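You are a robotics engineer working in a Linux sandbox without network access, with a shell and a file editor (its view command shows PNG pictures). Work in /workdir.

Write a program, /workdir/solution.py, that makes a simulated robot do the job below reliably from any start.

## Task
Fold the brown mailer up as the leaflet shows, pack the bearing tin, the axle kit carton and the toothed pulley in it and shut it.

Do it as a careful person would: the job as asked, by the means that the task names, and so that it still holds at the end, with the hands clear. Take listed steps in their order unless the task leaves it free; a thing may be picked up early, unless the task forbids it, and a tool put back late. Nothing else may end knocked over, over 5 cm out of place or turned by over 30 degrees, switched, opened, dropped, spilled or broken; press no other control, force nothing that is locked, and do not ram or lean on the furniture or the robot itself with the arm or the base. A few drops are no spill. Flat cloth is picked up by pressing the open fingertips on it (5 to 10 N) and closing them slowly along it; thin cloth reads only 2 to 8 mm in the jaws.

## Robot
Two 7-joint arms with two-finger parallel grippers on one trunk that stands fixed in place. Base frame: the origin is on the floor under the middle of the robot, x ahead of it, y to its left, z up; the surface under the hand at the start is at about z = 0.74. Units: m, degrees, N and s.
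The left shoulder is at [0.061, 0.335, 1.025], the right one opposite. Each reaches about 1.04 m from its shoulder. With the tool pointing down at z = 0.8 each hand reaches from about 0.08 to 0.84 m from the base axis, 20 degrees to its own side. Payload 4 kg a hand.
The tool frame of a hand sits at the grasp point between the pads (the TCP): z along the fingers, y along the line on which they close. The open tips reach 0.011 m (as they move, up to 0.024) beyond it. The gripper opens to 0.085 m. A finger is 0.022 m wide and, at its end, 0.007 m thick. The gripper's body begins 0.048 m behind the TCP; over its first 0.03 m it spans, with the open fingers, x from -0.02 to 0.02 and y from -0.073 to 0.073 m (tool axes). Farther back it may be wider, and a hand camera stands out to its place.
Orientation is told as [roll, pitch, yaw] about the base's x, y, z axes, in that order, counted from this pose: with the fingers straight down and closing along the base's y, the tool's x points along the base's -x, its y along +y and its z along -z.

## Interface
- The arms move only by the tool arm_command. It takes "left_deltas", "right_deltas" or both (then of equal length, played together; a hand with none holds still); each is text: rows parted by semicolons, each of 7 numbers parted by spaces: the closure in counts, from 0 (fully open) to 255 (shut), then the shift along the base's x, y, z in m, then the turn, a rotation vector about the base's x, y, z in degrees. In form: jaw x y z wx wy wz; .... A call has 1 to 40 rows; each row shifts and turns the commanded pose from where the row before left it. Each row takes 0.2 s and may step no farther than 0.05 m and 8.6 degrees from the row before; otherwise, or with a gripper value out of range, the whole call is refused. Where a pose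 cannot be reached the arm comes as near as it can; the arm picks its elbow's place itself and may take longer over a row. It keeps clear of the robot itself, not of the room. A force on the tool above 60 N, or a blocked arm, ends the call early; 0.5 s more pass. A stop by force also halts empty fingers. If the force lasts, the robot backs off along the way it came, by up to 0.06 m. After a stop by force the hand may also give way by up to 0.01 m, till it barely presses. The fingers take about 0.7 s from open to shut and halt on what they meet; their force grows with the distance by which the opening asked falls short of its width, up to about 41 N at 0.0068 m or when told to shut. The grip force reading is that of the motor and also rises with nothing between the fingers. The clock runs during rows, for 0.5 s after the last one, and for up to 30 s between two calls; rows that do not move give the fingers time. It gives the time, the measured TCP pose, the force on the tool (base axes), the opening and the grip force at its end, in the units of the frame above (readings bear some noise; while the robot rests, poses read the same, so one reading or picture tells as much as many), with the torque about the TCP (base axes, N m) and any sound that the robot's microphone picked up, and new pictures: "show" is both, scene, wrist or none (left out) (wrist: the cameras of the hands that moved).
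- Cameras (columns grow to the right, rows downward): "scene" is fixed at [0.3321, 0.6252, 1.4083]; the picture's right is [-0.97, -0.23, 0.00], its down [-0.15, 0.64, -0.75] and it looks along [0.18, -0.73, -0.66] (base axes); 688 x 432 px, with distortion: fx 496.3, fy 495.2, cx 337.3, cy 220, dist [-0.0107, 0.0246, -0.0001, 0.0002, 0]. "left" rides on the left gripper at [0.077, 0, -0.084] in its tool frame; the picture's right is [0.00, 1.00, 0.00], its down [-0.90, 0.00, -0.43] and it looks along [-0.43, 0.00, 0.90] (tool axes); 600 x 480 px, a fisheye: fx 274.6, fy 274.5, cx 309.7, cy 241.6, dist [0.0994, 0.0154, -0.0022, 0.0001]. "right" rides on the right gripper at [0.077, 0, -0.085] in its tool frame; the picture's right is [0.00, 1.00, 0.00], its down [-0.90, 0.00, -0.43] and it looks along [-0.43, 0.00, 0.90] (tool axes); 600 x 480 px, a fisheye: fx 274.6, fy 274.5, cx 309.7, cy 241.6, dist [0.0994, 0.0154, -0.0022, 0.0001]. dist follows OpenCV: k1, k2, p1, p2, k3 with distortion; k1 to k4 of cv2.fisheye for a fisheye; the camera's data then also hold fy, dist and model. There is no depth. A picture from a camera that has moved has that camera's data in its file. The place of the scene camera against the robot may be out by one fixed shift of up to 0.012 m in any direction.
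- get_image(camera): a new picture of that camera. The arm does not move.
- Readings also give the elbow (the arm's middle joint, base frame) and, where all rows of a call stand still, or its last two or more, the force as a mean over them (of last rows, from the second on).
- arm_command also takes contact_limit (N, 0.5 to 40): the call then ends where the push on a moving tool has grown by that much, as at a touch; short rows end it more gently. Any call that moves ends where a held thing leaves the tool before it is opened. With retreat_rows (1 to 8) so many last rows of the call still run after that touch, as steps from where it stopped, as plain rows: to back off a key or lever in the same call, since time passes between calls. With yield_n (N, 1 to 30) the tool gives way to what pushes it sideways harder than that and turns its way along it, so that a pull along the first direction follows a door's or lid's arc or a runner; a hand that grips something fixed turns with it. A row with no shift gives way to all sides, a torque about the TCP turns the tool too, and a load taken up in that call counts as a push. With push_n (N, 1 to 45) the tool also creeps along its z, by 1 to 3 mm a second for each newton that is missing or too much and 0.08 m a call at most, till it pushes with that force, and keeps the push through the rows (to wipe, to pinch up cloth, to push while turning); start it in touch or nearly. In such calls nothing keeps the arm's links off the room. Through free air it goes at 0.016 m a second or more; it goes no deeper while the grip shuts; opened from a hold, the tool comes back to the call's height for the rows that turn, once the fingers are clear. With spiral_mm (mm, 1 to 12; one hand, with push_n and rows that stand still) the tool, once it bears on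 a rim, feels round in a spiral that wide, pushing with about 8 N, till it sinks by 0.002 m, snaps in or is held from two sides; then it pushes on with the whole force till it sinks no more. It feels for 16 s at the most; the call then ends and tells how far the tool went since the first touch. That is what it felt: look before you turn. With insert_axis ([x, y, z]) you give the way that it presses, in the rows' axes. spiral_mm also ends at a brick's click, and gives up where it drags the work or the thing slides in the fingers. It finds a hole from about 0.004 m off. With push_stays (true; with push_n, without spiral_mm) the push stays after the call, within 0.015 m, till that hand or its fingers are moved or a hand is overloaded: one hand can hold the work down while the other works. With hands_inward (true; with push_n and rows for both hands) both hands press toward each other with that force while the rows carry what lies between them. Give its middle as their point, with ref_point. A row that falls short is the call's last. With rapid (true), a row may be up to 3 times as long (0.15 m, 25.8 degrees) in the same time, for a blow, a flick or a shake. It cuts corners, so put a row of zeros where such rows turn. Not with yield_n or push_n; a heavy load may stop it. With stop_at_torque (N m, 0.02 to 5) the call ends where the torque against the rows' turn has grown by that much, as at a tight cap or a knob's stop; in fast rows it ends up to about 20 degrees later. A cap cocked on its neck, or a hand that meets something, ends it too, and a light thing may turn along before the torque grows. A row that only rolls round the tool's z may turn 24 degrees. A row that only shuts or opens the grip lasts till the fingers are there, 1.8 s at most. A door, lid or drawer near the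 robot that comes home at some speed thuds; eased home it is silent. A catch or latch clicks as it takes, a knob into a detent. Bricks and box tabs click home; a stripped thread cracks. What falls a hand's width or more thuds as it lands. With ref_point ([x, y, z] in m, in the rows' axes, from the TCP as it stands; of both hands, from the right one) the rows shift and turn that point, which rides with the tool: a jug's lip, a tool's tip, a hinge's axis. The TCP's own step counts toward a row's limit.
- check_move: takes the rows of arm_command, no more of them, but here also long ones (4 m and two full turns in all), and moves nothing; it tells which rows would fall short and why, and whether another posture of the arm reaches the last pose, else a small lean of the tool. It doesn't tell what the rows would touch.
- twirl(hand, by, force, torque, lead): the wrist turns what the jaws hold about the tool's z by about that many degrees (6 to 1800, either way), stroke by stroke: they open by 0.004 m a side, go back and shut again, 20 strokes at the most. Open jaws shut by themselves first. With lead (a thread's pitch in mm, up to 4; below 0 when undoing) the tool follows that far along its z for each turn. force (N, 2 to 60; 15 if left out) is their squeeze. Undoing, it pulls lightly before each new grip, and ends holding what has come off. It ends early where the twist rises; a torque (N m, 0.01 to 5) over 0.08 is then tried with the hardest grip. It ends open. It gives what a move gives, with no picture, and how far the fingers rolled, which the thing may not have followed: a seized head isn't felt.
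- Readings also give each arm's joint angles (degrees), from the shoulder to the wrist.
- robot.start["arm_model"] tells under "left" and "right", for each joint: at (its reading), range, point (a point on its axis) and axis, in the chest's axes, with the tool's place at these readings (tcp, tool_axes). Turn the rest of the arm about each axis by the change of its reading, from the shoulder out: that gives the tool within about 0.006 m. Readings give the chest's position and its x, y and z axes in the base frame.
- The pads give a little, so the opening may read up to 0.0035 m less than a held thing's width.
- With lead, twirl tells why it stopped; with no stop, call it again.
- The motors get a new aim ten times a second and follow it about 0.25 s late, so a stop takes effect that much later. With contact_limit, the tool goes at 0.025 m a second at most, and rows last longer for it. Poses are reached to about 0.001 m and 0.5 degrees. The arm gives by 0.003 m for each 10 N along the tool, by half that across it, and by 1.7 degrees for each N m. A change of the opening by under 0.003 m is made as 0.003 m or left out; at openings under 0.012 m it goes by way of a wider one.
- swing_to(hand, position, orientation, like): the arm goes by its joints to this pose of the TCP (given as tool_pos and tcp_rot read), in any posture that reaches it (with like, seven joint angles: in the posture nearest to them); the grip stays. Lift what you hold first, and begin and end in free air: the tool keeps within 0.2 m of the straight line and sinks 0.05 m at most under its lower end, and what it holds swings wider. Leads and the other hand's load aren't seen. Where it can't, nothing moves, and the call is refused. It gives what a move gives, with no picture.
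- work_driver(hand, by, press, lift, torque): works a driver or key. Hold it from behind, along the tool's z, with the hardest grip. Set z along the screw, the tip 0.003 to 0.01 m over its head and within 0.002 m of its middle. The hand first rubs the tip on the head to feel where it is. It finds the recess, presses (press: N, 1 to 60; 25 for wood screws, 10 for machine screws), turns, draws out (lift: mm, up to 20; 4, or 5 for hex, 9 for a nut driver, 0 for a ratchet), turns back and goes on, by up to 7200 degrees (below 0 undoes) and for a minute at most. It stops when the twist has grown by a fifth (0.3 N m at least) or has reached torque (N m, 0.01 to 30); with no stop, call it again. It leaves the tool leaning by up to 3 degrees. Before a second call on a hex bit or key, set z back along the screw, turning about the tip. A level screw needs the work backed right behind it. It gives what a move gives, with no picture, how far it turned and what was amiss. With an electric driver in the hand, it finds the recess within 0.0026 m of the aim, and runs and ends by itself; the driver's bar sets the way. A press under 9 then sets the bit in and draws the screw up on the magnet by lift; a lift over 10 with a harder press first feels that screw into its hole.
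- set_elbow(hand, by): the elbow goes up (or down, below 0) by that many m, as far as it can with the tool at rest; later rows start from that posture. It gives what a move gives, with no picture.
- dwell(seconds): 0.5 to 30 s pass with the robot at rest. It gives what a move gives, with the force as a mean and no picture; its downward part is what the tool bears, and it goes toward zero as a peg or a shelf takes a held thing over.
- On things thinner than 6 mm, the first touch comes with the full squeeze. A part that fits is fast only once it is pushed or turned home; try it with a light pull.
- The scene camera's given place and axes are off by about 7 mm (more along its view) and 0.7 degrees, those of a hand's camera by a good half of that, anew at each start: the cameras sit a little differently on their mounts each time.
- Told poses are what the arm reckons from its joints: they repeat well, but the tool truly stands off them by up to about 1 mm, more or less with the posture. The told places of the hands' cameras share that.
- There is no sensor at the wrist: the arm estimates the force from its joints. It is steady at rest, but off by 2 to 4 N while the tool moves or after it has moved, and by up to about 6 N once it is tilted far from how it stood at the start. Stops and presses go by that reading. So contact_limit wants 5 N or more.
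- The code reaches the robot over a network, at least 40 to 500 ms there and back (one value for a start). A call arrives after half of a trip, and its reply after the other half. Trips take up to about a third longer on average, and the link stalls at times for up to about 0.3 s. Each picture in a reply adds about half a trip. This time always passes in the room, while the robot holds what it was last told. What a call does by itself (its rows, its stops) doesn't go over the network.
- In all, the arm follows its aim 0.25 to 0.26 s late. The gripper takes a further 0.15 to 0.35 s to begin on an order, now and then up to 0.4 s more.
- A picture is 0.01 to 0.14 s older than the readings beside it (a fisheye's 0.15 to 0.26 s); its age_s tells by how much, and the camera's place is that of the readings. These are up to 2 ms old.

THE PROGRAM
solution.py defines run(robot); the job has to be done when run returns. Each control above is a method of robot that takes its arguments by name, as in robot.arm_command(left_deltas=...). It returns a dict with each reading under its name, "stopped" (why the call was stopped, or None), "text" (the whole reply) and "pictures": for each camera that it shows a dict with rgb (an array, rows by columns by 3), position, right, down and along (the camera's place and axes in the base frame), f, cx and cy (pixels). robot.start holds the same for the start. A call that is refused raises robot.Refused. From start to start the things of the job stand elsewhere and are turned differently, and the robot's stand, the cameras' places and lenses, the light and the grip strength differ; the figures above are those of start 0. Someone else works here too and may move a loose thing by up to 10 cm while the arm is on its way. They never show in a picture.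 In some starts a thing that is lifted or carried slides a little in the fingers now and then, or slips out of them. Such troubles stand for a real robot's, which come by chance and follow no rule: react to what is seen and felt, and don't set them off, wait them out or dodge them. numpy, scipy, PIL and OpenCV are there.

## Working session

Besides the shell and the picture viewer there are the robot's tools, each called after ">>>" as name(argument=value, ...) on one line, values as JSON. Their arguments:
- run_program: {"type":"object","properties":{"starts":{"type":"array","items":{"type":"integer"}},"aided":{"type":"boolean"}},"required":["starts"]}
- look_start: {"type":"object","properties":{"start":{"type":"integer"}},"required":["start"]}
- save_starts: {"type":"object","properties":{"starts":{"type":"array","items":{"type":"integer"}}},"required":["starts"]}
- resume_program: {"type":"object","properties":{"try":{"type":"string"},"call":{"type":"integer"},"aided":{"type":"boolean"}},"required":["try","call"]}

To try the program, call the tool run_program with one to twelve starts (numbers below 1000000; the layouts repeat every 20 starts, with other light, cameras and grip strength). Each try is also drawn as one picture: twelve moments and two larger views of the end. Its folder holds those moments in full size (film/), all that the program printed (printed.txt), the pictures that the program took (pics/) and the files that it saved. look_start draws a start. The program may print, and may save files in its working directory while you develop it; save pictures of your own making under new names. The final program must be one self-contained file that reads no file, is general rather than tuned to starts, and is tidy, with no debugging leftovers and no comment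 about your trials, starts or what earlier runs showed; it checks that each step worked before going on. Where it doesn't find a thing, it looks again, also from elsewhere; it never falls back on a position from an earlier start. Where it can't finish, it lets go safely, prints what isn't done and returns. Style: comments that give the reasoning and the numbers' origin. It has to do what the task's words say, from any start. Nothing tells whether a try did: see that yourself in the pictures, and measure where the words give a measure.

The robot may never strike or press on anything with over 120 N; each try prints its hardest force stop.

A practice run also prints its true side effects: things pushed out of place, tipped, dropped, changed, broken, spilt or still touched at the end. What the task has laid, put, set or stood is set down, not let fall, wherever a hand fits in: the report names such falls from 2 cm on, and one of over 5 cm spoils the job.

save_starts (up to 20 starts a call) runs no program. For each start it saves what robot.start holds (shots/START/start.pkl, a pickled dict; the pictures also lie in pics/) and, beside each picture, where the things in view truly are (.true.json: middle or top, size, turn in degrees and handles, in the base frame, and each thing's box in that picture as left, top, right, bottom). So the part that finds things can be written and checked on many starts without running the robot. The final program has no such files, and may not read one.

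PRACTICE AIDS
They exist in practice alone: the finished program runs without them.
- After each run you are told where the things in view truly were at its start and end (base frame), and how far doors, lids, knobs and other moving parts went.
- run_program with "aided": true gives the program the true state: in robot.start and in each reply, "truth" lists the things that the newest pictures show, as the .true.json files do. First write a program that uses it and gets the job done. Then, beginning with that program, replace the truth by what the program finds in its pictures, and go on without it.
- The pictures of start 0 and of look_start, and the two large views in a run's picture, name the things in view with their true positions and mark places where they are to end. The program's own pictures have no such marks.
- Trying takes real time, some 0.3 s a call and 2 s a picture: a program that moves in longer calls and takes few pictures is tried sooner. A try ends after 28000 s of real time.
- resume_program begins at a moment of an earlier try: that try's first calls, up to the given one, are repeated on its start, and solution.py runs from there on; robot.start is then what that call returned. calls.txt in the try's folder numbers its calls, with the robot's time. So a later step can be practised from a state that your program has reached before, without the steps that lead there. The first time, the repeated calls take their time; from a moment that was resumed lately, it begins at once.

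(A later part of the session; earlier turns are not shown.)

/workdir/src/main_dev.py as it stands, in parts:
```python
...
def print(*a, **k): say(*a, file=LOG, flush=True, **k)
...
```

>>> run_program(starts=[56,57,58,59,60,61,62,63], aided=false)

```text
start 56: the program ran to its end; ended at 819 s after 335 calls; force stops 0; side effects: none; picture: runs/043_start56/film.png
truly, at the start (base frame, m): brown mailer middle [0.49, 0.0, 0.741], turned -126.0 degrees; bearing tin middle [0.486, 0.337, 0.748], turned -76.0 degrees; brown mailer inside top [0.493, -0.003, 0.743], turned -126.0 degrees; axle kit carton middle [0.486, -0.285, 0.748], turned 93.0 degrees; toothed pulley middle [0.567, -0.293, 0.748], turned -72.0 degrees; brown mailer right back ear middle [0.497, -0.142, 0.741], turned to 0.0 degrees (shut 90.0, open 0.0); brown mailer right lid wing middle [0.574, -0.19, 0.741], turned to 0.0 degrees (shut 90.0, open 0.0); brown mailer right inner wall middle [0.373, -0.16, 0.741], turned to 0.0 degrees (shut 90.0, open 0.0); brown mailer right wall top middle [0.395, -0.13, 0.741], turned to 0.0 degrees (shut 90.0, open 0.0); brown mailer right outer wall middle [0.417, -0.1, 0.741], turned to -0.0 degrees (shut 90.0, open 0.0); brown mailer lid middle [0.635, -0.107, 0.741], turned to -0.0 degrees (shut 90.0, open 0.0); brown mailer back wall middle [0.563, -0.054, 0.741], turned to -0.0 degrees (shut 90.0, open 0.0); brown mailer left front ear middle [0.483, 0.141, 0.741], turned to -0.0 degrees (shut 90.0, open 0.0); brown mailer tuck flap middle [0.704, -0.158, 0.741], turned to -0.0 degrees (shut 90.0, open 0.0); brown mailer front wall middle [0.417, 0.053, 0.741], turned to 0.0 degrees (shut 90.0, open 0.0); brown mailer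 right front ear middle [0.352, -0.036, 0.741], turned to -0.0 degrees (shut 90.0, open 0.0)
truly, at the end (base frame, m): brown mailer left wall top middle [0.476, 0.095, 0.81], turned to 92.7 degrees (shut 90.0, open 0.0); brown mailer right wall top middle [0.48, -0.075, 0.811], turned to 89.9 degrees (shut 90.0, open 0.0); brown mailer left outer wall middle [0.476, 0.099, 0.776], turned to 89.6 degrees (shut 90.0, open 0.0); brown mailer right outer wall middle [0.48, -0.078, 0.776], turned to 89.6 degrees (shut 90.0, open 0.0); brown mailer left inner wall middle [0.476, 0.092, 0.776], turned to 86.7 degrees (shut 90.0, open 0.0); brown mailer left lid wing middle [0.478, 0.081, 0.783], turned to 103.2 degrees (shut 90.0, open 0.0); brown mailer right inner wall middle [0.48, -0.071, 0.777], turned to 89.5 degrees (shut 90.0, open 0.0); brown mailer right lid wing middle [0.482, -0.064, 0.783], turned to 95.8 degrees (shut 90.0, open 0.0); brown mailer lid middle [0.479, 0.01, 0.808], turned to 91.5 degrees (shut 90.0, open 0.0); brown mailer front wall middle [0.421, 0.009, 0.776], turned to 89.4 degrees (shut 90.0, open 0.0); brown mailer back wall middle [0.534, 0.012, 0.776], turned to 90.9 degrees (shut 90.0, open 0.0)
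truly, parts that move: brown mailer right back ear turns from 90 (shut) to 0 (open) degrees: 0 at the start, -25.4 to 158 on the way, 89.5 at the end; brown mailer right lid wing turns from 90 (shut) to 0 (open) degrees: 0 at the start, 0 to 163.1 on the way, 95.8 at the end; brown mailer right inner wall turns from 90 (shut) to 0 (open) degrees: 0 at the start, 0 to 114.3 on the way, 89.5 at the end; brown mailer right wall top turns from 90 (shut) to 0 (open) degrees: 0 at the start, -0.3 to 91.8 on the way, 89.9 at the end; brown mailer right outer wall turns from 90 (shut) to 0 (open) degrees: -0 at the start, -0 to 90.7 on the way, 89.6 at the end; brown mailer lid turns from 90 (shut) to 0 (open) degrees: -0 at the start, -0.9 to 91.5 on the way, 91.5 at the end; brown mailer back wall turns from 90 (shut) to 0 (open) degrees: -0 at the start, -0 to 144.2 on the way, 90.9 at the end; brown mailer left front ear turns from 90 (shut) to 0 (open) degrees: -0 at the start, -16.7 to 167.2 on the way, 89.8 at the end
Beginning a step again: the fingertip did not get under the card.
The mailer is folded, packed and shut.

start 57: the program ran to its end; ended at 846 s after 323 calls; force stops 0; side effects: none; picture: runs/043_start57/film.png
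truly, at the start (base frame, m): brown mailer middle [0.409, 0.014, 0.741], turned -75.0 degrees; bearing tin middle [0.366, 0.307, 0.748], turned -100.0 degrees; brown mailer inside top [0.413, 0.015, 0.743], turned -75.0 degrees; axle kit carton middle [0.308, -0.274, 0.748], turned -119.0 degrees; toothed pulley middle [0.432, -0.321, 0.748], turned -67.0 degrees; brown mailer left lid wing middle [0.556, 0.16, 0.741], turned to 0.0 degrees (shut 90.0, open 0.0); brown mailer left back ear middle [0.467, 0.144, 0.741], turned to 0.0 degrees (shut 90.0, open 0.0); brown mailer right inner wall middle [0.461, -0.177, 0.741], turned to 0.0 degrees (shut 90.0, open 0.0); brown mailer right wall top middle [0.452, -0.141, 0.741], turned to 0.0 degrees (shut 90.0, open 0.0); brown mailer left wall top middle [0.367, 0.169, 0.741], turned to 0.0 degrees (shut 90.0, open 0.0); brown mailer left outer wall middle [0.377, 0.133, 0.741], turned to -0.0 degrees (shut 90.0, open 0.0); brown mailer left inner wall middle [0.357, 0.205, 0.741], turned to 0.0 degrees (shut 90.0, open 0.0); brown mailer lid middle [0.584, 0.061, 0.741], turned to -0.0 degrees (shut 90.0, open 0.0); brown mailer back wall middle [0.497, 0.038, 0.741], turned to -0.0 degrees (shut 90.0, open 0.0); brown mailer right outer wall middle [0.442, -0.105, 0.741], turned to -0.0 degrees (shut 90.0, open 0.0); brown mailer right back ear middle [0.525, -0.069, 0.741], turned to 0.0 degrees (shut 90.0, open 0.0)
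truly, at the end (base frame, m): brown mailer left wall top middle [0.475, 0.09, 0.81], turned to 92.6 degrees (shut 90.0, open 0.0); brown mailer right wall top middle [0.476, -0.08, 0.81], turned to 90.9 degrees (shut 90.0, open 0.0); brown mailer left outer wall middle [0.475, 0.094, 0.776], turned to 89.6 degrees (shut 90.0, open 0.0); brown mailer right outer wall middle [0.476, -0.083, 0.776], turned to 89.6 degrees (shut 90.0, open 0.0); brown mailer left inner wall middle [0.475, 0.086, 0.776], turned to 86.8 degrees (shut 90.0, open 0.0); brown mailer right inner wall middle [0.476, -0.076, 0.776], turned to 88.5 degrees (shut 90.0, open 0.0); brown mailer right lid wing middle [0.477, -0.07, 0.783], turned to 93.4 degrees (shut 90.0, open 0.0); brown mailer left lid wing middle [0.477, 0.076, 0.783], turned to 103.2 degrees (shut 90.0, open 0.0); brown mailer lid middle [0.476, 0.005, 0.808], turned to 91.5 degrees (shut 90.0, open 0.0); brown mailer front wall middle [0.419, 0.005, 0.776], turned to 89.4 degrees (shut 90.0, open 0.0); brown mailer back wall middle [0.531, 0.005, 0.776], turned to 90.9 degrees (shut 90.0, open 0.0); mailer leaflet middle [0.821, 0.019, 0.873], turned -97.0 degrees
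truly, parts that move: brown mailer left lid wing turns from 90 (shut) to 0 (open) degrees: 0 at the start, 0 to 172 on the way, 103.2 at the end; brown mailer left back ear turns from 90 (shut) to 0 (open) degrees: 0 at the start, -18.1 to 163.9 on the way, 89.7 at the end; brown mailer right inner wall turns from 90 (shut) to 0 (open) degrees: 0 at the start, 0 to 111.2 on the way, 88.5 at the end; brown mailer right wall top turns from 90 (shut) to 0 (open) degrees: 0 at the start, -0.3 to 92.4 on the way, 90.9 at the end; brown mailer left wall top turns from 90 (shut) to 0 (open) degrees: 0 at the start, -0.4 to 98.8 on the way, 92.6 at the end; brown mailer left outer wall turns from 90 (shut) to 0 (open) degrees: -0 at the start, -1.7 to 90.4 on the way, 89.6 at the end; brown mailer left inner wall turns from 90 (shut) to 0 (open) degrees: 0 at the start, 0 to 108.9 on the way, 86.8 at the end; brown mailer lid turns from 90 (shut) to 0 (open) degrees: -0 at the start, -0.8 to 91.5 on the way, 91.5 at the end
The mailer is folded, packed and shut.

start 58: the program ran to its end; ended at 760 s after 324 calls; force stops 0; side effects: none; picture: runs/043_start58/film.png
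truly, at the start (base frame, m): brown mailer middle [0.45, -0.016, 0.741], turned -107.0 degrees; bearing tin middle [0.411, 0.3, 0.748], turned -92.0 degrees; brown mailer inside top [0.454, -0.017, 0.743], turned -107.0 degrees; axle kit carton middle [0.397, -0.324, 0.748], turned -109.0 degrees; toothed pulley middle [0.54, -0.289, 0.748], turned -73.0 degrees; brown mailer left front ear middle [0.396, 0.115, 0.741], turned to -0.0 degrees (shut 90.0, open 0.0); brown mailer left wall top middle [0.496, 0.138, 0.741], turned to 0.0 degrees (shut 90.0, open 0.0); brown mailer left inner wall middle [0.507, 0.174, 0.741], turned to 0.0 degrees (shut 90.0, open 0.0); brown mailer left outer wall middle [0.486, 0.102, 0.741], turned to -0.0 degrees (shut 90.0, open 0.0); brown mailer right inner wall middle [0.393, -0.206, 0.741], turned to 0.0 degrees (shut 90.0, open 0.0); brown mailer right wall top middle [0.404, -0.17, 0.741], turned to 0.0 degrees (shut 90.0, open 0.0); brown mailer front wall middle [0.363, 0.01, 0.741], turned to 0.0 degrees (shut 90.0, open 0.0); brown mailer left back ear middle [0.568, 0.064, 0.741], turned to 0.0 degrees (shut 90.0, open 0.0); brown mailer right back ear middle [0.505, -0.147, 0.741], turned to 0.0 degrees (shut 90.0, open 0.0); brown mailer right outer wall middle [0.415, -0.134, 0.741], turned to -0.0 degrees (shut 90.0, open 0.0); brown mailer right lid wing middle [0.594, -0.166, 0.741], turned to 0.0 degrees (shut 90.0, open 0.0)
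truly, at the end (base frame, m): brown mailer left wall top middle [0.478, 0.091, 0.81], turned to 92.6 degrees (shut 90.0, open 0.0); brown mailer right wall top middle [0.484, -0.079, 0.811], turned to 89.9 degrees (shut 90.0, open 0.0); brown mailer left outer wall middle [0.477, 0.094, 0.776], turned to 89.6 degrees (shut 90.0, open 0.0); brown mailer right outer wall middle [0.484, -0.083, 0.776], turned to 89.6 degrees (shut 90.0, open 0.0); brown mailer left inner wall middle [0.478, 0.087, 0.776], turned to 86.8 degrees (shut 90.0, open 0.0); brown mailer right inner wall middle [0.483, -0.076, 0.777], turned to 89.5 degrees (shut 90.0, open 0.0); brown mailer right lid wing middle [0.485, -0.069, 0.783], turned to 95.8 degrees (shut 90.0, open 0.0); brown mailer left lid wing middle [0.48, 0.077, 0.783], turned to 103.2 degrees (shut 90.0, open 0.0); brown mailer lid middle [0.481, 0.006, 0.808], turned to 91.5 degrees (shut 90.0, open 0.0); brown mailer front wall middle [0.424, 0.004, 0.776], turned to 89.4 degrees (shut 90.0, open 0.0); brown mailer back wall middle [0.536, 0.008, 0.776], turned to 90.9 degrees (shut 90.0, open 0.0)
truly, parts that move: brown mailer left front ear turns from 90 (shut) to 0 (open) degrees: -0 at the start, -17.7 to 166.7 on the way, 89.8 at the end; brown mailer left wall top turns from 90 (shut) to 0 (open) degrees: 0 at the start, -0.4 to 98.9 on the way, 92.6 at the end; brown mailer left inner wall turns from 90 (shut) to 0 (open) degrees: 0 at the start, 0 to 109 on the way, 86.8 at the end; brown mailer left outer wall turns from 90 (shut) to 0 (open) degrees: -0 at the start, -2.1 to 90.5 on the way, 89.6 at the end; brown mailer right inner wall turns from 90 (shut) to 0 (open) degrees: 0 at the start, 0 to 112.8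 on the way, 89.5 at the end; brown mailer right wall top turns from 90 (shut) to 0 (open) degrees: 0 at the start, -0.4 to 92 on the way, 89.9 at the end; brown mailer front wall turns from 90 (shut) to 0 (open) degrees: 0 at the start, 0 to 144.4 on the way, 89.4 at the end; brown mailer left back ear turns from 90 (shut) to 0 (open) degrees: 0 at the start, -19.1 to 164.9 on the way, 89.6 at the end
The mailer is folded, packed and shut.

start 59: the program ran to its end; ended at 839 s after 325 calls; force stops 0; side effects: none; picture: runs/043_start59/film.png
truly, at the start (base frame, m): brown mailer middle [0.47, -0.149, 0.741], turned 42.0 degrees; bearing tin middle [0.448, 0.204, 0.748], turned -69.0 degrees; brown mailer inside top [0.467, -0.146, 0.743], turned 42.0 degrees; axle kit carton middle [0.411, -0.405, 0.748], turned -150.0 degrees; toothed pulley middle [0.521, -0.416, 0.748], turned -103.0 degrees; brown mailer right lid wing middle [0.427, 0.054, 0.741], turned to 0.0 degrees (shut 90.0, open 0.0); brown mailer right back ear middle [0.493, -0.009, 0.741], turned to 0.0 degrees (shut 90.0, open 0.0); brown mailer lid middle [0.35, -0.015, 0.741], turned to -0.0 degrees (shut 90.0, open 0.0); brown mailer back wall middle [0.409, -0.081, 0.741], turned to -0.0 degrees (shut 90.0, open 0.0); brown mailer tuck flap middle [0.293, 0.049, 0.741], turned to -0.0 degrees (shut 90.0, open 0.0); brown mailer right outer wall middle [0.562, -0.068, 0.741], turned to -0.0 degrees (shut 90.0, open 0.0); brown mailer right wall top middle [0.59, -0.042, 0.741], turned to 0.0 degrees (shut 90.0, open 0.0); brown mailer right inner wall middle [0.618, -0.018, 0.741], turned to 0.0 degrees (shut 90.0, open 0.0); brown mailer left lid wing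 middle [0.274, -0.083, 0.741], turned to 0.0 degrees (shut 90.0, open 0.0); brown mailer left back ear middle [0.328, -0.156, 0.741], turned to 0.0 degrees (shut 90.0, open 0.0); brown mailer right front ear middle [0.612, -0.143, 0.741], turned to -0.0 degrees (shut 90.0, open 0.0)
truly, at the end (base frame, m): brown mailer left wall top middle [0.482, 0.088, 0.81], turned to 92.5 degrees (shut 90.0, open 0.0); brown mailer right wall top middle [0.479, -0.082, 0.811], turned to 89.7 degrees (shut 90.0, open 0.0); brown mailer left outer wall middle [0.482, 0.092, 0.776], turned to 89.6 degrees (shut 90.0, open 0.0); brown mailer right outer wall middle [0.479, -0.085, 0.776], turned to 89.6 degrees (shut 90.0, open 0.0); brown mailer left inner wall middle [0.482, 0.085, 0.776], turned to 86.9 degrees (shut 90.0, open 0.0); brown mailer left lid wing middle [0.483, 0.074, 0.783], turned to 103.2 degrees (shut 90.0, open 0.0); brown mailer right inner wall middle [0.479, -0.078, 0.777], turned to 89.7 degrees (shut 90.0, open 0.0); brown mailer right lid wing middle [0.481, -0.073, 0.783], turned to 92.0 degrees (shut 90.0, open 0.0); brown mailer lid middle [0.481, 0.003, 0.808], turned to 91.5 degrees (shut 90.0, open 0.0); brown mailer front wall middle [0.423, 0.004, 0.776], turned to 89.4 degrees (shut 90.0, open 0.0); brown mailer back wall middle [0.536, 0.002, 0.776], turned to 90.9 degrees (shut 90.0, open 0.0)
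truly, parts that move: brown mailer right lid wing turns from 90 (shut) to 0 (open) degrees: 0 at the start, 0 to 158.5 on the way, 92 at the end; brown mailer right back ear turns from 90 (shut) to 0 (open) degrees: 0 at the start, -24.8 to 158.6 on the way, 89.5 at the end; brown mailer lid turns from 90 (shut) to 0 (open) degrees: -0 at the start, -0.9 to 91.5 on the way, 91.5 at the end; brown mailer back wall turns from 90 (shut) to 0 (open) degrees: -0 at the start, -0.1 to 144.7 on the way, 90.9 at the end; brown mailer tuck flap turns from 90 (shut) to 0 (open) degrees: -0 at the start, -0 to 121.7 on the way, 88.1 at the end; brown mailer right outer wall turns from 90 (shut) to 0 (open) degrees: -0 at the start, -0 to 90.5 on the way, 89.6 at the end; brown mailer right wall top turns from 90 (shut) to 0 (open) degrees: 0 at the start, -0.3 to 91.7 on the way, 89.7 at the end; brown mailer right inner wall turns from 90 (shut) to 0 (open) degrees: 0 at the start, 0 to 112.9 on the way, 89.7 at the end
The mailer is folded, packed and shut.

start 60: the program ran to its end; ended at 907 s after 350 calls; force stops 0; side effects: none; picture: runs/043_start60/film.png
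truly, at the start (base frame, m): brown mailer middle [0.5, -0.044, 0.741], turned -119.0 degrees; bearing tin middle [0.429, 0.243, 0.748], turned -124.0 degrees; brown mailer inside top [0.503, -0.046, 0.743], turned -119.0 degrees; axle kit carton middle [0.413, -0.395, 0.748], turned -99.0 degrees; toothed pulley middle [0.521, -0.379, 0.748], turned -81.0 degrees; brown mailer left outer wall middle [0.56, 0.063, 0.741], turned to -0.0 degrees (shut 90.0, open 0.0); brown mailer right lid wing middle [0.606, -0.222, 0.741], turned to 0.0 degrees (shut 90.0, open 0.0); brown mailer left wall top middle [0.579, 0.096, 0.741], turned to 0.0 degrees (shut 90.0, open 0.0); brown mailer left front ear middle [0.476, 0.096, 0.741], turned to -0.0 degrees (shut 90.0, open 0.0); brown mailer right back ear middle [0.523, -0.184, 0.741], turned to 0.0 degrees (shut 90.0, open 0.0); brown mailer left inner wall middle [0.597, 0.129, 0.741], turned to 0.0 degrees (shut 90.0, open 0.0); brown mailer left back ear middle [0.632, 0.008, 0.741], turned to 0.0 degrees (shut 90.0, open 0.0); brown mailer right inner wall middle [0.402, -0.216, 0.741], turned to 0.0 degrees (shut 90.0, open 0.0); brown mailer right wall top middle [0.42, -0.184, 0.741], turned to 0.0 degrees (shut 90.0, open 0.0); brown mailer front wall middle [0.421, 0.001, 0.741], turned to 0.0 degrees (shut 90.0, open 0.0); brown mailer right outer wall middle [0.439, -0.151, 0.741], turned to -0.0 degrees (shut 90.0, open 0.0)
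truly, at the end (base frame, m): brown mailer left wall top middle [0.47, 0.095, 0.81], turned to 92.6 degrees (shut 90.0, open 0.0); brown mailer right wall top middle [0.476, -0.075, 0.811], turned to 89.9 degrees (shut 90.0, open 0.0); brown mailer left outer wall middle [0.47, 0.098, 0.776], turned to 89.6 degrees (shut 90.0, open 0.0); brown mailer right outer wall middle [0.476, -0.078, 0.776], turned to 89.6 degrees (shut 90.0, open 0.0); brown mailer left inner wall middle [0.47, 0.091, 0.776], turned to 86.8 degrees (shut 90.0, open 0.0); brown mailer right inner wall middle [0.475, -0.071, 0.777], turned to 89.5 degrees (shut 90.0, open 0.0); brown mailer left lid wing middle [0.472, 0.081, 0.783], turned to 103.2 degrees (shut 90.0, open 0.0); brown mailer right lid wing middle [0.477, -0.065, 0.783], turned to 94.6 degrees (shut 90.0, open 0.0); brown mailer lid middle [0.473, 0.01, 0.808], turned to 91.5 degrees (shut 90.0, open 0.0); brown mailer front wall middle [0.416, 0.008, 0.776], turned to 89.4 degrees (shut 90.0, open 0.0); brown mailer back wall middle [0.529, 0.012, 0.776], turned to 90.9 degrees (shut 90.0, open 0.0)
truly, parts that move: brown mailer left outer wall turns from 90 (shut) to 0 (open) degrees: -0 at the start, -1.5 to 90.4 on the way, 89.6 at the end; brown mailer right lid wing turns from 90 (shut) to 0 (open) degrees: 0 at the start, 0 to 162.7 on the way, 94.6 at the end; brown mailer left wall top turns from 90 (shut) to 0 (open) degrees: 0 at the start, -0.4 to 98.9 on the way, 92.6 at the end; brown mailer left front ear turns from 90 (shut) to 0 (open) degrees: -0 at the start, -18.3 to 167.7 on the way, 89.8 at the end; brown mailer right back ear turns from 90 (shut) to 0 (open) degrees: 0 at the start, -25.6 to 158.5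 on the way, 89.5 at the end; brown mailer left inner wall turns from 90 (shut) to 0 (open) degrees: 0 at the start, 0 to 109.1 on the way, 86.8 at the end; brown mailer left back ear turns from 90 (shut) to 0 (open) degrees: 0 at the start, -18.9 to 164.1 on the way, 89.6 at the end; brown mailer right inner wall turns from 90 (shut) to 0 (open) degrees: 0 at the start, 0 to 112.2 on the way, 89.5 at the end
Beginning a step again: the fingertip did not get under the card.
The mailer is folded, packed and shut.

start 61: the program ran to its end; ended at 945 s after 333 calls; force stops 0; side effects: none; picture: runs/043_start61/film.png
truly, at the start (base frame, m): brown mailer middle [0.428, 0.007, 0.741], turned -82.0 degrees; bearing tin middle [0.405, 0.327, 0.748], turned -68.0 degrees; brown mailer inside top [0.432, 0.007, 0.743], turned -82.0 degrees; axle kit carton middle [0.383, -0.326, 0.748], turned -92.0 degrees; toothed pulley middle [0.452, -0.285, 0.748], turned -103.0 degrees; brown mailer left back ear middle [0.502, 0.128, 0.741], turned to 0.0 degrees (shut 90.0, open 0.0); brown mailer left lid wing middle [0.593, 0.132, 0.741], turned to 0.0 degrees (shut 90.0, open 0.0); brown mailer left wall top middle [0.406, 0.166, 0.741], turned to 0.0 degrees (shut 90.0, open 0.0); brown mailer left inner wall middle [0.401, 0.203, 0.741], turned to 0.0 degrees (shut 90.0, open 0.0); brown mailer left outer wall middle [0.411, 0.128, 0.741], turned to -0.0 degrees (shut 90.0, open 0.0); brown mailer back wall middle [0.518, 0.019, 0.741], turned to -0.0 degrees (shut 90.0, open 0.0); brown mailer lid middle [0.606, 0.031, 0.741], turned to -0.0 degrees (shut 90.0, open 0.0); brown mailer right inner wall middle [0.454, -0.19, 0.741], turned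 to 0.0 degrees (shut 90.0, open 0.0); brown mailer left front ear middle [0.324, 0.104, 0.741], turned to -0.0 degrees (shut 90.0, open 0.0); brown mailer right wall top middle [0.449, -0.153, 0.741], turned to 0.0 degrees (shut 90.0, open 0.0); brown mailer right outer wall middle [0.444, -0.115, 0.741], turned to -0.0 degrees (shut 90.0, open 0.0)
truly, at the end (base frame, m): brown mailer left wall top middle [0.485, 0.089, 0.81], turned to 92.5 degrees (shut 90.0, open 0.0); brown mailer right wall top middle [0.489, -0.081, 0.81], turned to 90.5 degrees (shut 90.0, open 0.0); brown mailer left outer wall middle [0.485, 0.092, 0.776], turned to 89.6 degrees (shut 90.0, open 0.0); brown mailer right outer wall middle [0.489, -0.085, 0.776], turned to 89.6 degrees (shut 90.0, open 0.0); brown mailer left inner wall middle [0.485, 0.085, 0.776], turned to 86.9 degrees (shut 90.0, open 0.0); brown mailer left lid wing middle [0.487, 0.075, 0.783], turned to 103.2 degrees (shut 90.0, open 0.0); brown mailer right inner wall middle [0.488, -0.078, 0.776], turned to 88.9 degrees (shut 90.0, open 0.0); brown mailer right lid wing middle [0.49, -0.071, 0.783], turned to 94.6 degrees (shut 90.0, open 0.0); brown mailer lid middle [0.487, 0.004, 0.808], turned to 91.5 degrees (shut 90.0, open 0.0); brown mailer front wall middle [0.43, 0.003, 0.776], turned to 89.4 degrees (shut 90.0, open 0.0); brown mailer back wall middle [0.543, 0.005, 0.776], turned to 90.9 degrees (shut 90.0, open 0.0)
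truly, parts that move: brown mailer left back ear turns from 90 (shut) to 0 (open) degrees: 0 at the start, -18.9 to 163.8 on the way, 89.7 at the end; brown mailer left lid wing turns from 90 (shut) to 0 (open) degrees: 0 at the start, 0 to 172 on the way, 103.2 at the end; brown mailer left wall top turns from 90 (shut) to 0 (open) degrees: 0 at the start, -0.3 to 98.9 on the way, 92.5 at the end; brown mailer left inner wall turns from 90 (shut) to 0 (open) degrees: 0 at the start, 0 to 108.8 on the way, 86.9 at the end; brown mailer left outer wall turns from 90 (shut) to 0 (open) degrees: -0 at the start, -3.3 to 90.4 on the way, 89.6 at the end; brown mailer back wall turns from 90 (shut) to 0 (open) degrees: -0 at the start, -0 to 144.5 on the way, 90.9 at the end; brown mailer lid turns from 90 (shut) to 0 (open) degrees: -0 at the start, -0.6 to 91.5 on the way, 91.5 at the end; brown mailer right inner wall turns from 90 (shut) to 0 (open) degrees: 0 at the start, 0 to 111.8 on the way, 88.9 at the end
The mailer is folded, packed and shut.

start 62: the program ran to its end; ended at 801 s after 335 calls; force stops 0; side effects: none; picture: runs/043_start62/film.png
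truly, at the start (base frame, m): brown mailer middle [0.481, 0.004, 0.741], turned -150.0 degrees; bearing tin middle [0.411, 0.343, 0.748], turned -89.0 degrees; brown mailer inside top [0.483, 0.001, 0.743], turned -150.0 degrees; axle kit carton middle [0.368, -0.308, 0.748], turned 84.0 degrees; toothed pulley middle [0.45, -0.321, 0.748], turned -100.0 degrees; brown mailer right lid wing middle [0.482, -0.203, 0.741], turned to 0.0 degrees (shut 90.0, open 0.0); brown mailer right back ear middle [0.43, -0.128, 0.741], turned to 0.0 degrees (shut 90.0, open 0.0); brown mailer tuck flap middle [0.614, -0.227, 0.741], turned to -0.0 degrees (shut 90.0, open 0.0); brown mailer lid middle [0.571, -0.153, 0.741], turned to -0.0 degrees (shut 90.0, open 0.0); brown mailer back wall middle [0.527, -0.075, 0.741], turned to -0.0 degrees (shut 90.0, open 0.0); brown mailer front wall middle [0.436, 0.083, 0.741], turned to 0.0 degrees (shut 90.0, open 0.0); brown mailer left front ear middle [0.533, 0.137, 0.741], turned to -0.0 degrees (shut 90.0, open 0.0); brown mailer right outer wall middle [0.375, -0.057, 0.741], turned to -0.0 degrees (shut 90.0, open 0.0); brown mailer right wall top middle [0.342, -0.076, 0.741], turned to 0.0 degrees (shut 90.0, open 0.0); brown mailer right front ear middle [0.341, 0.027, 0.741], turned to -0.0 degrees (shut 90.0, open 0.0); brown mailer right inner wall middle [0.31, -0.094, 0.741], turned to 0.0 degrees (shut 90.0, open 0.0)
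truly, at the end (base frame, m): brown mailer left wall top middle [0.479, 0.094, 0.81], turned to 92.7 degrees (shut 90.0, open 0.0); brown mailer right wall top middle [0.477, -0.076, 0.811], turned to 89.4 degrees (shut 90.0, open 0.0); brown mailer left outer wall middle [0.479, 0.098, 0.776], turned to 89.6 degrees (shut 90.0, open 0.0); brown mailer right outer wall middle [0.477, -0.079, 0.776], turned to 89.6 degrees (shut 90.0, open 0.0); brown mailer left inner wall middle [0.479, 0.09, 0.776], turned to 86.7 degrees (shut 90.0, open 0.0); brown mailer right inner wall middle [0.477, -0.072, 0.777], turned to 90.0 degrees (shut 90.0, open 0.0); brown mailer right lid wing middle [0.479, -0.067, 0.783], turned to 92.9 degrees (shut 90.0, open 0.0); brown mailer left lid wing middle [0.481, 0.08, 0.783], turned to 103.2 degrees (shut 90.0, open 0.0); brown mailer lid middle [0.479, 0.009, 0.808], turned to 91.5 degrees (shut 90.0, open 0.0); brown mailer front wall middle [0.421, 0.01, 0.776], turned to 89.4 degrees (shut 90.0, open 0.0); brown mailer back wall middle [0.534, 0.009, 0.776], turned to 90.9 degrees (shut 90.0, open 0.0); mailer leaflet middle [0.853, 0.083, 0.873], turned -92.0 degrees
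truly, parts that move: brown mailer right lid wing turns from 90 (shut) to 0 (open) degrees: 0 at the start, 0 to 159.5 on the way, 92.9 at the end; brown mailer right back ear turns from 90 (shut) to 0 (open) degrees: 0 at the start, -25.8 to 158 on the way, 89.5 at the end; brown mailer tuck flap turns from 90 (shut) to 0 (open) degrees: -0 at the start, -0.9 to 121.2 on the way, 88.1 at the end; brown mailer lid turns from 90 (shut) to 0 (open) degrees: -0 at the start, -0.6 to 91.5 on the way, 91.5 at the end; brown mailer back wall turns from 90 (shut) to 0 (open) degrees: -0 at the start, -0.1 to 144.6 on the way, 90.9 at the end; brown mailer front wall turns from 90 (shut) to 0 (open) degrees: 0 at the start, 0 to 144.6 on the way, 89.4 at the end; brown mailer left front ear turns from 90 (shut) to 0 (open) degrees: -0 at the start, -18.2 to 167.2 on the way, 89.9 at the end; brown mailer right outer wall turns from 90 (shut) to 0 (open) degrees: -0 at the start, -0 to 90.2 on the way, 89.6 at the end
Beginning a step again: the fingertip did not get under the card.
The mailer is folded, packed and shut.

start 63: the program ran to its end; ended at 866 s after 340 calls; force stops 0; side effects: none; picture: runs/043_start63/film.png
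truly, at the start (base frame, m): brown mailer middle [0.493, 0.084, 0.741], turned -62.0 degrees; bearing tin middle [0.465, 0.377, 0.748], turned -74.0 degrees; brown mailer inside top [0.496, 0.086, 0.743], turned -62.0 degrees; axle kit carton middle [0.469, -0.22, 0.748], turned -49.0 degrees; toothed pulley middle [0.568, -0.251, 0.748], turned -108.0 degrees; brown mailer left lid wing middle [0.602, 0.261, 0.741], turned to 0.0 degrees (shut 90.0, open 0.0); brown mailer left back ear middle [0.519, 0.224, 0.741], turned to 0.0 degrees (shut 90.0, open 0.0); brown mailer left wall top middle [0.416, 0.226, 0.741], turned to 0.0 degrees (shut 90.0, open 0.0); brown mailer left inner wall middle [0.398, 0.259, 0.741], turned to 0.0 degrees (shut 90.0, open 0.0); brown mailer left outer wall middle [0.434, 0.193, 0.741], turned to -0.0 degrees (shut 90.0, open 0.0); brown mailer lid middle [0.652, 0.17, 0.741], turned to -0.0 degrees (shut 90.0, open 0.0); brown mailer back wall middle [0.573, 0.128, 0.741], turned to -0.0 degrees (shut 90.0, open 0.0); brown mailer right inner wall middle [0.587, -0.09, 0.741], turned to 0.0 degrees (shut 90.0, open 0.0); brown mailer right front ear middle [0.467, -0.055, 0.741], turned to -0.0 degrees (shut 90.0, open 0.0); brown mailer tuck flap middle [0.727, 0.211, 0.741], turned to -0.0 degrees (shut 90.0, open 0.0); brown mailer right wall top middle [0.57, -0.057, 0.741], turned to 0.0 degrees (shut 90.0, open 0.0)
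truly, at the end (base frame, m): brown mailer left wall top middle [0.479, 0.094, 0.81], turned to 92.7 degrees (shut 90.0, open 0.0); brown mailer right wall top middle [0.478, -0.077, 0.811], turned to 89.0 degrees (shut 90.0, open 0.0); brown mailer left outer wall middle [0.479, 0.097, 0.776], turned to 89.6 degrees (shut 90.0, open 0.0); brown mailer right outer wall middle [0.478, -0.08, 0.776], turned to 89.6 degrees (shut 90.0, open 0.0); brown mailer left inner wall middle [0.479, 0.09, 0.776], turned to 86.7 degrees (shut 90.0, open 0.0); brown mailer left lid wing middle [0.481, 0.08, 0.783], turned to 103.2 degrees (shut 90.0, open 0.0); brown mailer right inner wall middle [0.478, -0.073, 0.777], turned to 90.4 degrees (shut 90.0, open 0.0); brown mailer right lid wing middle [0.48, -0.066, 0.783], turned to 95.9 degrees (shut 90.0, open 0.0); brown mailer lid middle [0.479, 0.009, 0.808], turned to 91.5 degrees (shut 90.0, open 0.0); brown mailer front wall middle [0.422, 0.009, 0.776], turned to 89.4 degrees (shut 90.0, open 0.0); brown mailer back wall middle [0.535, 0.008, 0.776], turned to 90.9 degrees (shut 90.0, open 0.0)
truly, parts that move: brown mailer left lid wing turns from 90 (shut) to 0 (open) degrees: 0 at the start, 0 to 172 on the way, 103.2 at the end; brown mailer left back ear turns from 90 (shut) to 0 (open) degrees: 0 at the start, -19.6 to 162.4 on the way, 89.6 at the end; brown mailer left wall top turns from 90 (shut) to 0 (open) degrees: 0 at the start, -0.4 to 98.8 on the way, 92.7 at the end; brown mailer left inner wall turns from 90 (shut) to 0 (open) degrees: 0 at the start, 0 to 109 on the way, 86.7 at the end; brown mailer left outer wall turns from 90 (shut) to 0 (open) degrees: -0 at the start, -0.9 to 90.3 on the way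, 89.6 at the end; brown mailer lid turns from 90 (shut) to 0 (open) degrees: -0 at the start, -1.2 to 91.5 on the way, 91.5 at the end; brown mailer back wall turns from 90 (shut) to 0 (open) degrees: -0 at the start, -0.1 to 144.8 on the way, 90.9 at the end; brown mailer right inner wall turns from 90 (shut) to 0 (open) degrees: 0 at the start, 0 to 111.4 on the way, 90.4 at the end
Beginning a step again: the fingertip did not get under the card.
The mailer is folded, packed and shut.
```

```bash
cd /workdir; ls runs/043_start56; ls runs/043_start56/pics | head -30; sed -n 1,75p runs/043_start56/calls.txt | cut -c1-200; cat dev/sh.py
```

```text
calls.txt
film
film.png
pics
printed.txt
solution.py
000_left.json
000_left.png
000_right.json
000_right.png
000_scene.json
000_scene.png
005_right.json
005_right.png
006_left.json
006_left.png
009_right.json
009_right.png
010_left.json
010_left.png
013_right.json
013_right.png
014_left.json
014_left.png
018_right.json
018_right.png
027_right.json
027_right.png
030_right.json
030_right.png
039_right.json
039_right.png
043_right.json
043_right.png
044_left.json
044_left.png
1 3.6 s swing_to
2 7.0 s swing_to
3 8.3 s arm_command
4 8.4 s get_image
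5 8.8 s get_image
6 12.4 s arm_command
7 12.6 s get_image
8 13.0 s get_image
9 18.6 s arm_command
10 18.7 s get_image
11 19.0 s get_image
12 24.9 s arm_command
13 28.4 s arm_command
14 28.6 s get_image
15 29.5 s arm_command
16 31.0 s arm_command
17 32.3 s arm_command
18 34.7 s arm_command
19 36.2 s arm_command
20 40.0 s arm_command
21 40.2 s get_image
22 43.6 s arm_command
23 43.8 s get_image
24 44.8 s arm_command
25 46.2 s arm_command
26 47.5 s arm_command
27 50.3 s arm_command
28 52.0 s arm_command
29 55.9 s arm_command
30 56.0 s get_image
31 60.2 s arm_command
32 63.0 s arm_command
33 63.1 s get_image
34 63.4 s get_image
35 66.0 s arm_command
36 69.3 s arm_command
37 70.7 s arm_command
38 74.0 s arm_command
39 74.1 s get_image
40 74.4 s get_image
41 75.0 s get_image
42 75.2 s get_image
43 79.5 s arm_command
44 79.7 s get_image
45 80.2 s get_image
46 81.8 s arm_command
47 83.5 s arm_command
48 83.6 s get_image
49 83.8 s get_image
50 88.5 s arm_command
51 90.3 s arm_command
52 92.2 s arm_command
53 96.8 s arm_command
54 99.3 s arm_command
55 100.3 s arm_command
56 103.3 s arm_command
57 104.6 s arm_command
58 105.8 s arm_command
59 107.5 s arm_command
60 114.4 s arm_command
61 135.1 s dwell
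62 138.3 s arm_command
63 140.8 s arm_command
64 141.0 s get_image
65 142.3 s arm_command
66 144.2 s arm_command
67 146.5 s arm_command
68 146.7 s get_image
69 146.9 s get_image
70 150.1 s arm_command
71 150.3 s get_image
72 150.6 s get_image
73 155.0 s arm_command
74 155.2 s get_image
75 155.5 s get_image
import sys,cv2,numpy as np
# sheet out.png cols scale files...
out,cols,sc=sys.argv[1],int(sys.argv[2]),float(sys.argv[3]); ims=[]
for f in sys.argv[4:]:
    crop=None
    if '@' in f: f,c=f.split('@'); crop=list(map(int,c.split(',')))
    im=cv2.imread(f)
    if crop: im=im[crop[1]:crop[3],crop[0]:crop[2]]
    W=int(600*sc);H=int(480*sc); s=min(W/im.shape[1],H/im.shape[0]); im=cv2.resize(im,None,fx=s,fy=s,interpolation=cv2.INTER_CUBIC if s>1 else cv2.INTER_AREA)
    c=np.zeros((H,W,3),np.uint8); c[:im.shape[0],:im.shape[1]]=im[:H,:W]; cv2.putText(c,f.split('/')[-1][:-4],(4,16),0,.5,(0,255,255),1); ims.append(c)
while len(ims)%cols: ims.append(np.zeros_like(ims[0]))
cv2.imwrite(out,np.vstack([np.hstack(ims[i:i+cols]) for i in range(0,len(ims),cols)]))
```

View /workdir/runs/043_start56/film.png

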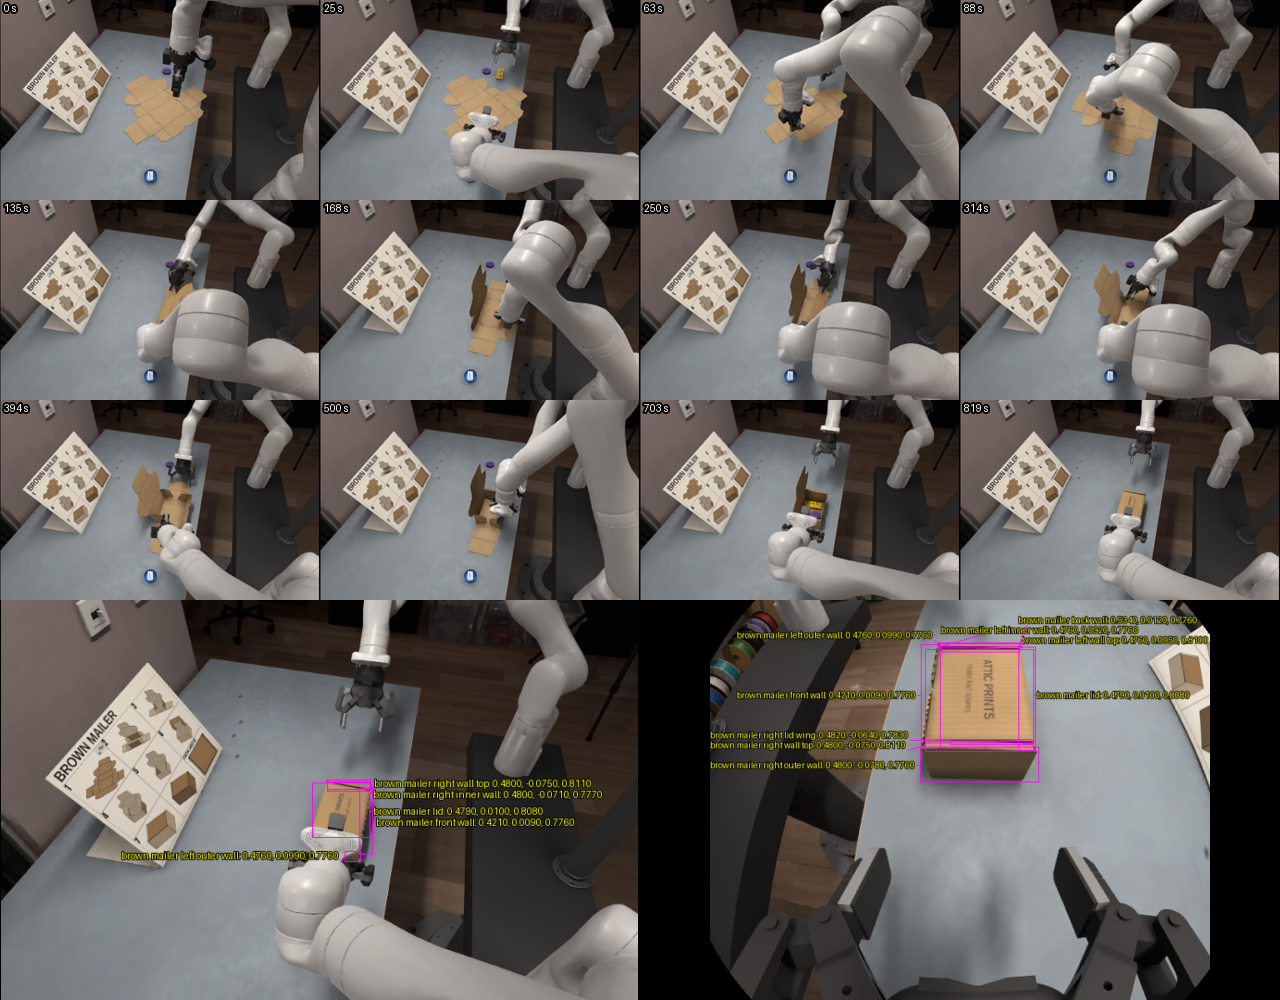

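```bash
cd /workdir; for s in 56 57 58 59 60 61 62 63; do echo "-- $s"; python3 - $s <<'EOF'
import sys
L=[l.split() for l in open(f'runs/043_start{sys.argv[1]}/calls.txt') if l[0].isdigit()]
t=[float(l[1]) for l in L]; out=[]
nd=0
for i,l in enumerate(L):
    if i<30: continue
    d=t[i]-t[i-1]
    if l[3]=='get_image': out.append('p')
    else: out.append('%s:%s%.1f'%(l[0],'D' if l[3]=='dwell' else '',d))
    if l[3]=='dwell':
        nd+=1
        if nd==2: break
print(' '.join(out))
EOF
done; grep -h "^edge" runs/039*/log.txt runs/040*/log.txt
```

```text
-- 56
31:4.2 32:2.8 p p 35:2.6 36:3.3 37:1.4 38:3.3 p p p p 43:4.3 p p 46:1.6 47:1.7 p p 50:4.7 51:1.8 52:1.9 53:4.6 54:2.5 55:1.0 56:3.0 57:1.3 58:1.2 59:1.7 60:6.9 61:D20.7 62:3.2 63:2.5 p 65:1.3 66:1.9 67:2.3 p p 70:3.2 p p 73:4.4 p p 76:1.9 77:1.6 p p 80:5.3 81:1.8 82:1.9 83:4.2 84:1.5 85:1.9 86:2.0 87:4.7 88:1.0 89:1.6 90:3.9 p p 93:4.4 p p 96:1.8 97:1.6 p p 100:4.9 101:1.8 102:1.9 103:4.5 104:2.7 105:0.9 106:2.7 107:1.4 108:1.3 109:1.6 110:7.2 111:D20.6
-- 57
31:3.4 p 33:1.2 34:1.7 35:1.4 36:3.4 37:1.5 38:4.0 p 40:7.5 41:2.8 p p 44:2.8 45:2.2 46:1.6 47:3.4 p p p p 52:5.0 p p 55:1.8 56:2.3 p p 59:4.7 60:2.0 61:2.1 62:4.7 63:2.4 64:1.1 65:3.5 66:1.4 67:1.4 68:1.8 69:7.1 70:D20.7 71:3.4 72:2.6 p 74:2.7 75:2.1 76:2.4 p p 79:3.7 p p 82:4.7 p p 85:1.9 86:1.8 p p 89:4.9 90:2.0 91:2.0 92:4.7 93:2.9 94:1.1 95:2.9 96:1.4 97:1.4 98:1.8 99:7.3 100:D20.8
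-- 58
31:3.1 p 33:0.9 34:1.3 35:1.2 36:2.3 37:1.4 38:3.7 p 40:6.4 41:2.2 p p 44:2.6 45:2.0 46:1.5 47:3.1 p p p p 52:4.1 p p 55:1.7 56:1.5 p p 59:4.6 60:1.7 61:1.8 62:4.4 63:2.5 64:0.9 65:3.0 66:1.5 67:1.2 68:1.5 69:6.8 70:D20.6 71:3.1 72:1.0 73:2.1 p 75:1.3 76:2.7 77:3.4 p p p p 82:4.6 p p 85:1.6 86:2.1 p p 89:5.3 90:1.8 91:1.8 92:4.4 93:2.5 94:1.0 95:3.2 96:1.2 97:1.1 98:1.6 99:6.9 100:D20.6
-- 59
p 32:4.5 p p 35:2.7 36:2.3 37:1.5 38:5.7 p p 41:4.7 p p 44:2.7 45:7.7 46:2.3 47:4.0 p p p p 52:5.0 p p 55:1.9 56:2.6 p p 59:4.5 60:2.0 61:1.9 62:4.6 63:2.4 64:1.1 65:3.6 66:1.3 67:1.3 68:1.7 69:7.0 70:D20.7 71:3.3 72:2.6 p 74:1.6 75:1.8 76:2.4 p p 79:3.7 p p 82:5.6 p p 85:1.9 86:1.8 p p 89:5.0 90:1.9 91:1.9 92:4.6 93:2.8 94:1.1 95:2.7 96:1.4 97:1.3 98:1.7 99:7.2 100:D20.7
-- 60
p p p 34:4.4 p p 37:1.7 38:1.7 p p 41:4.9 42:1.9 43:1.9 44:4.6 45:2.5 46:1.1 47:3.1 48:1.3 49:1.3 50:1.7 51:7.0 52:D20.7 53:3.4 54:2.5 p 56:1.3 57:2.0 58:2.8 p p 61:3.1 p p 64:5.1 p p 67:2.0 68:1.7 p p 71:5.1 72:1.9 73:1.9 74:4.4 75:5.9 76:1.9 77:4.7 78:1.9 79:4.0 p p 82:5.7 p p 85:2.0 86:1.7 p p 89:5.2 90:1.9 91:1.9 92:4.6 93:2.7 94:1.2 95:3.2 96:1.4 97:1.3 98:1.7 99:7.3 100:D20.7
-- 61
31:3.4 p 33:1.6 34:1.8 35:1.6 36:3.0 37:1.9 38:4.2 p 40:6.1 41:3.0 p p 44:3.3 45:2.2 46:1.8 47:3.6 p p 50:3.4 p p 53:3.2 54:1.7 55:1.9 56:3.7 p p p p 61:5.6 p p 64:2.3 65:2.9 p p 68:5.1 69:2.3 70:2.2 71:4.9 72:2.9 73:1.4 74:3.5 75:1.6 76:1.6 77:2.0 78:7.3 79:D21.0 80:3.6 81:3.0 p 83:1.7 84:2.3 85:3.1 p p 88:3.8 p p 91:6.3 p p 94:2.4 95:2.1 p p 98:5.2 99:2.3 100:2.1 101:5.0 102:3.0 103:1.4 104:3.3 105:1.6 106:1.6 107:2.1 108:7.2 109:D21.0
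-- 62
31:6.7 32:3.2 p p 35:2.6 36:4.8 37:1.4 38:3.0 p p p p 43:4.2 p p 46:1.6 47:1.6 p p 50:4.5 51:1.8 52:1.8 53:4.7 54:2.2 55:1.1 56:3.5 57:1.2 58:1.2 59:1.6 60:6.8 61:D20.6 62:3.3 63:0.9 64:2.2 p 66:1.5 67:1.8 68:2.2 p p 71:2.9 p p 74:4.7 p p 77:2.0 78:1.6 p p 81:5.3 82:1.8 83:1.8 84:4.0 85:1.8 86:4.7 87:0.9 88:1.6 89:3.8 p p 92:5.1 p p 95:1.9 96:1.6 p p 99:4.6 100:1.9 101:2.5 102:4.5 103:2.6 104:1.0 105:2.6 106:1.3 107:1.2 108:1.6 109:7.0 110:D20.6
-- 63
31:4.8 32:2.8 p p 35:2.8 36:3.9 37:1.6 38:3.3 p p 41:3.8 p p 44:2.8 45:2.3 46:1.6 47:3.4 p p p p 52:4.4 p p 55:1.9 56:2.8 p p 59:4.5 60:2.0 61:2.0 62:4.8 63:2.4 64:1.2 65:3.2 66:1.3 67:1.4 68:1.7 69:7.0 70:D20.8 71:3.3 72:1.1 73:2.4 p 75:1.5 76:1.9 77:2.9 p p p p 82:4.8 p p 85:2.1 86:1.8 p p 89:5.0 90:2.0 91:2.0 92:4.4 93:1.9 94:4.8 95:1.1 96:1.8 97:3.9 p p 100:5.3 p p 103:2.1 104:1.7 p p 107:5.0 108:2.0 109:1.9 110:4.7 111:3.5 112:3.2 113:1.3 114:1.5 115:1.8 116:6.9 117:D20.8
edge 0.0 [6.1 0.6 0.6] [ 1.3 -9.4  5.5]
edge -0.5 [5.  0.6 0.1] [-0.6 -6.3  5.7]
edge -0.3 [5.1 0.6 0.2] [ 1.  -7.   5.1]
edge -0.5 [3.7 0.9 0.3] [ 2.2 -4.5  4.3]
edge -0.1 [4.  0.6 0.5] [-0.9 -5.7  4.3]
edge -0.5 [3.8 0.5 0.1] [-0.1 -5.4  4.9]
edge -0.5 [ 3.9 -0.3  0.5] [-0.9 -9.7  2.6]
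edge -0.4 [3.2 0.5 0.3] [ 0.4 -5.8  2.7]
edge -0.3 [4.6 0.3 0.5] [-1.  -7.8  4.8]
edge -0.5 [4.1 0.1 0.5] [ 1.  -5.2  4.7]
edge -0.3 [ 5.2 -0.2  0.1] [-1.4 -5.3  2.1]
edge -0.5 [4.5 0.4 0.3] [-1.2 -6.5  3.2]
edge -0.4 [2.2 1.1 0.2] [-0.3 -3.8  2. ]
edge 0.2 [4.1 0.1 1.2] [ 0.2 -6.9  3.6]
edge -0.1 [ 4.  -0.2  0.5] [ 0.6 -5.8  3.2]
edge -0.5 [ 5.3  0.2 -0. ] [ 0.6 -9.5  3.1]
edge -0.6 [ 4.7  0.7 -0. ] [ 2.9 -8.1  7.6]
edge -0.5 [6.5 1.5 0.3] [-0.1 -6.3  5.6]
edge -0.1 [5.9 0.1 0.4] [-1.  -7.3  4.9]
edge -0.3 [5.4 0.3 0.5] [ 0.  -7.4  1.7]
edge -0.4 [5.2 0.5 0.1] [ 0.  -8.9  4.1]
edge 0.7 [5.1 1.2 1.6] [-1.  -8.   4.6]
edge -0.1 [4.6 0.8 1.1] [ 0.1 -8.3  5.4]
edge -0.3 [ 4.8 -0.2  0.6] [-0.9 -3.5  2.4]
edge -0.4 [4.8 0.4 0.1] [ 0.3 -7.4  1.5]
```

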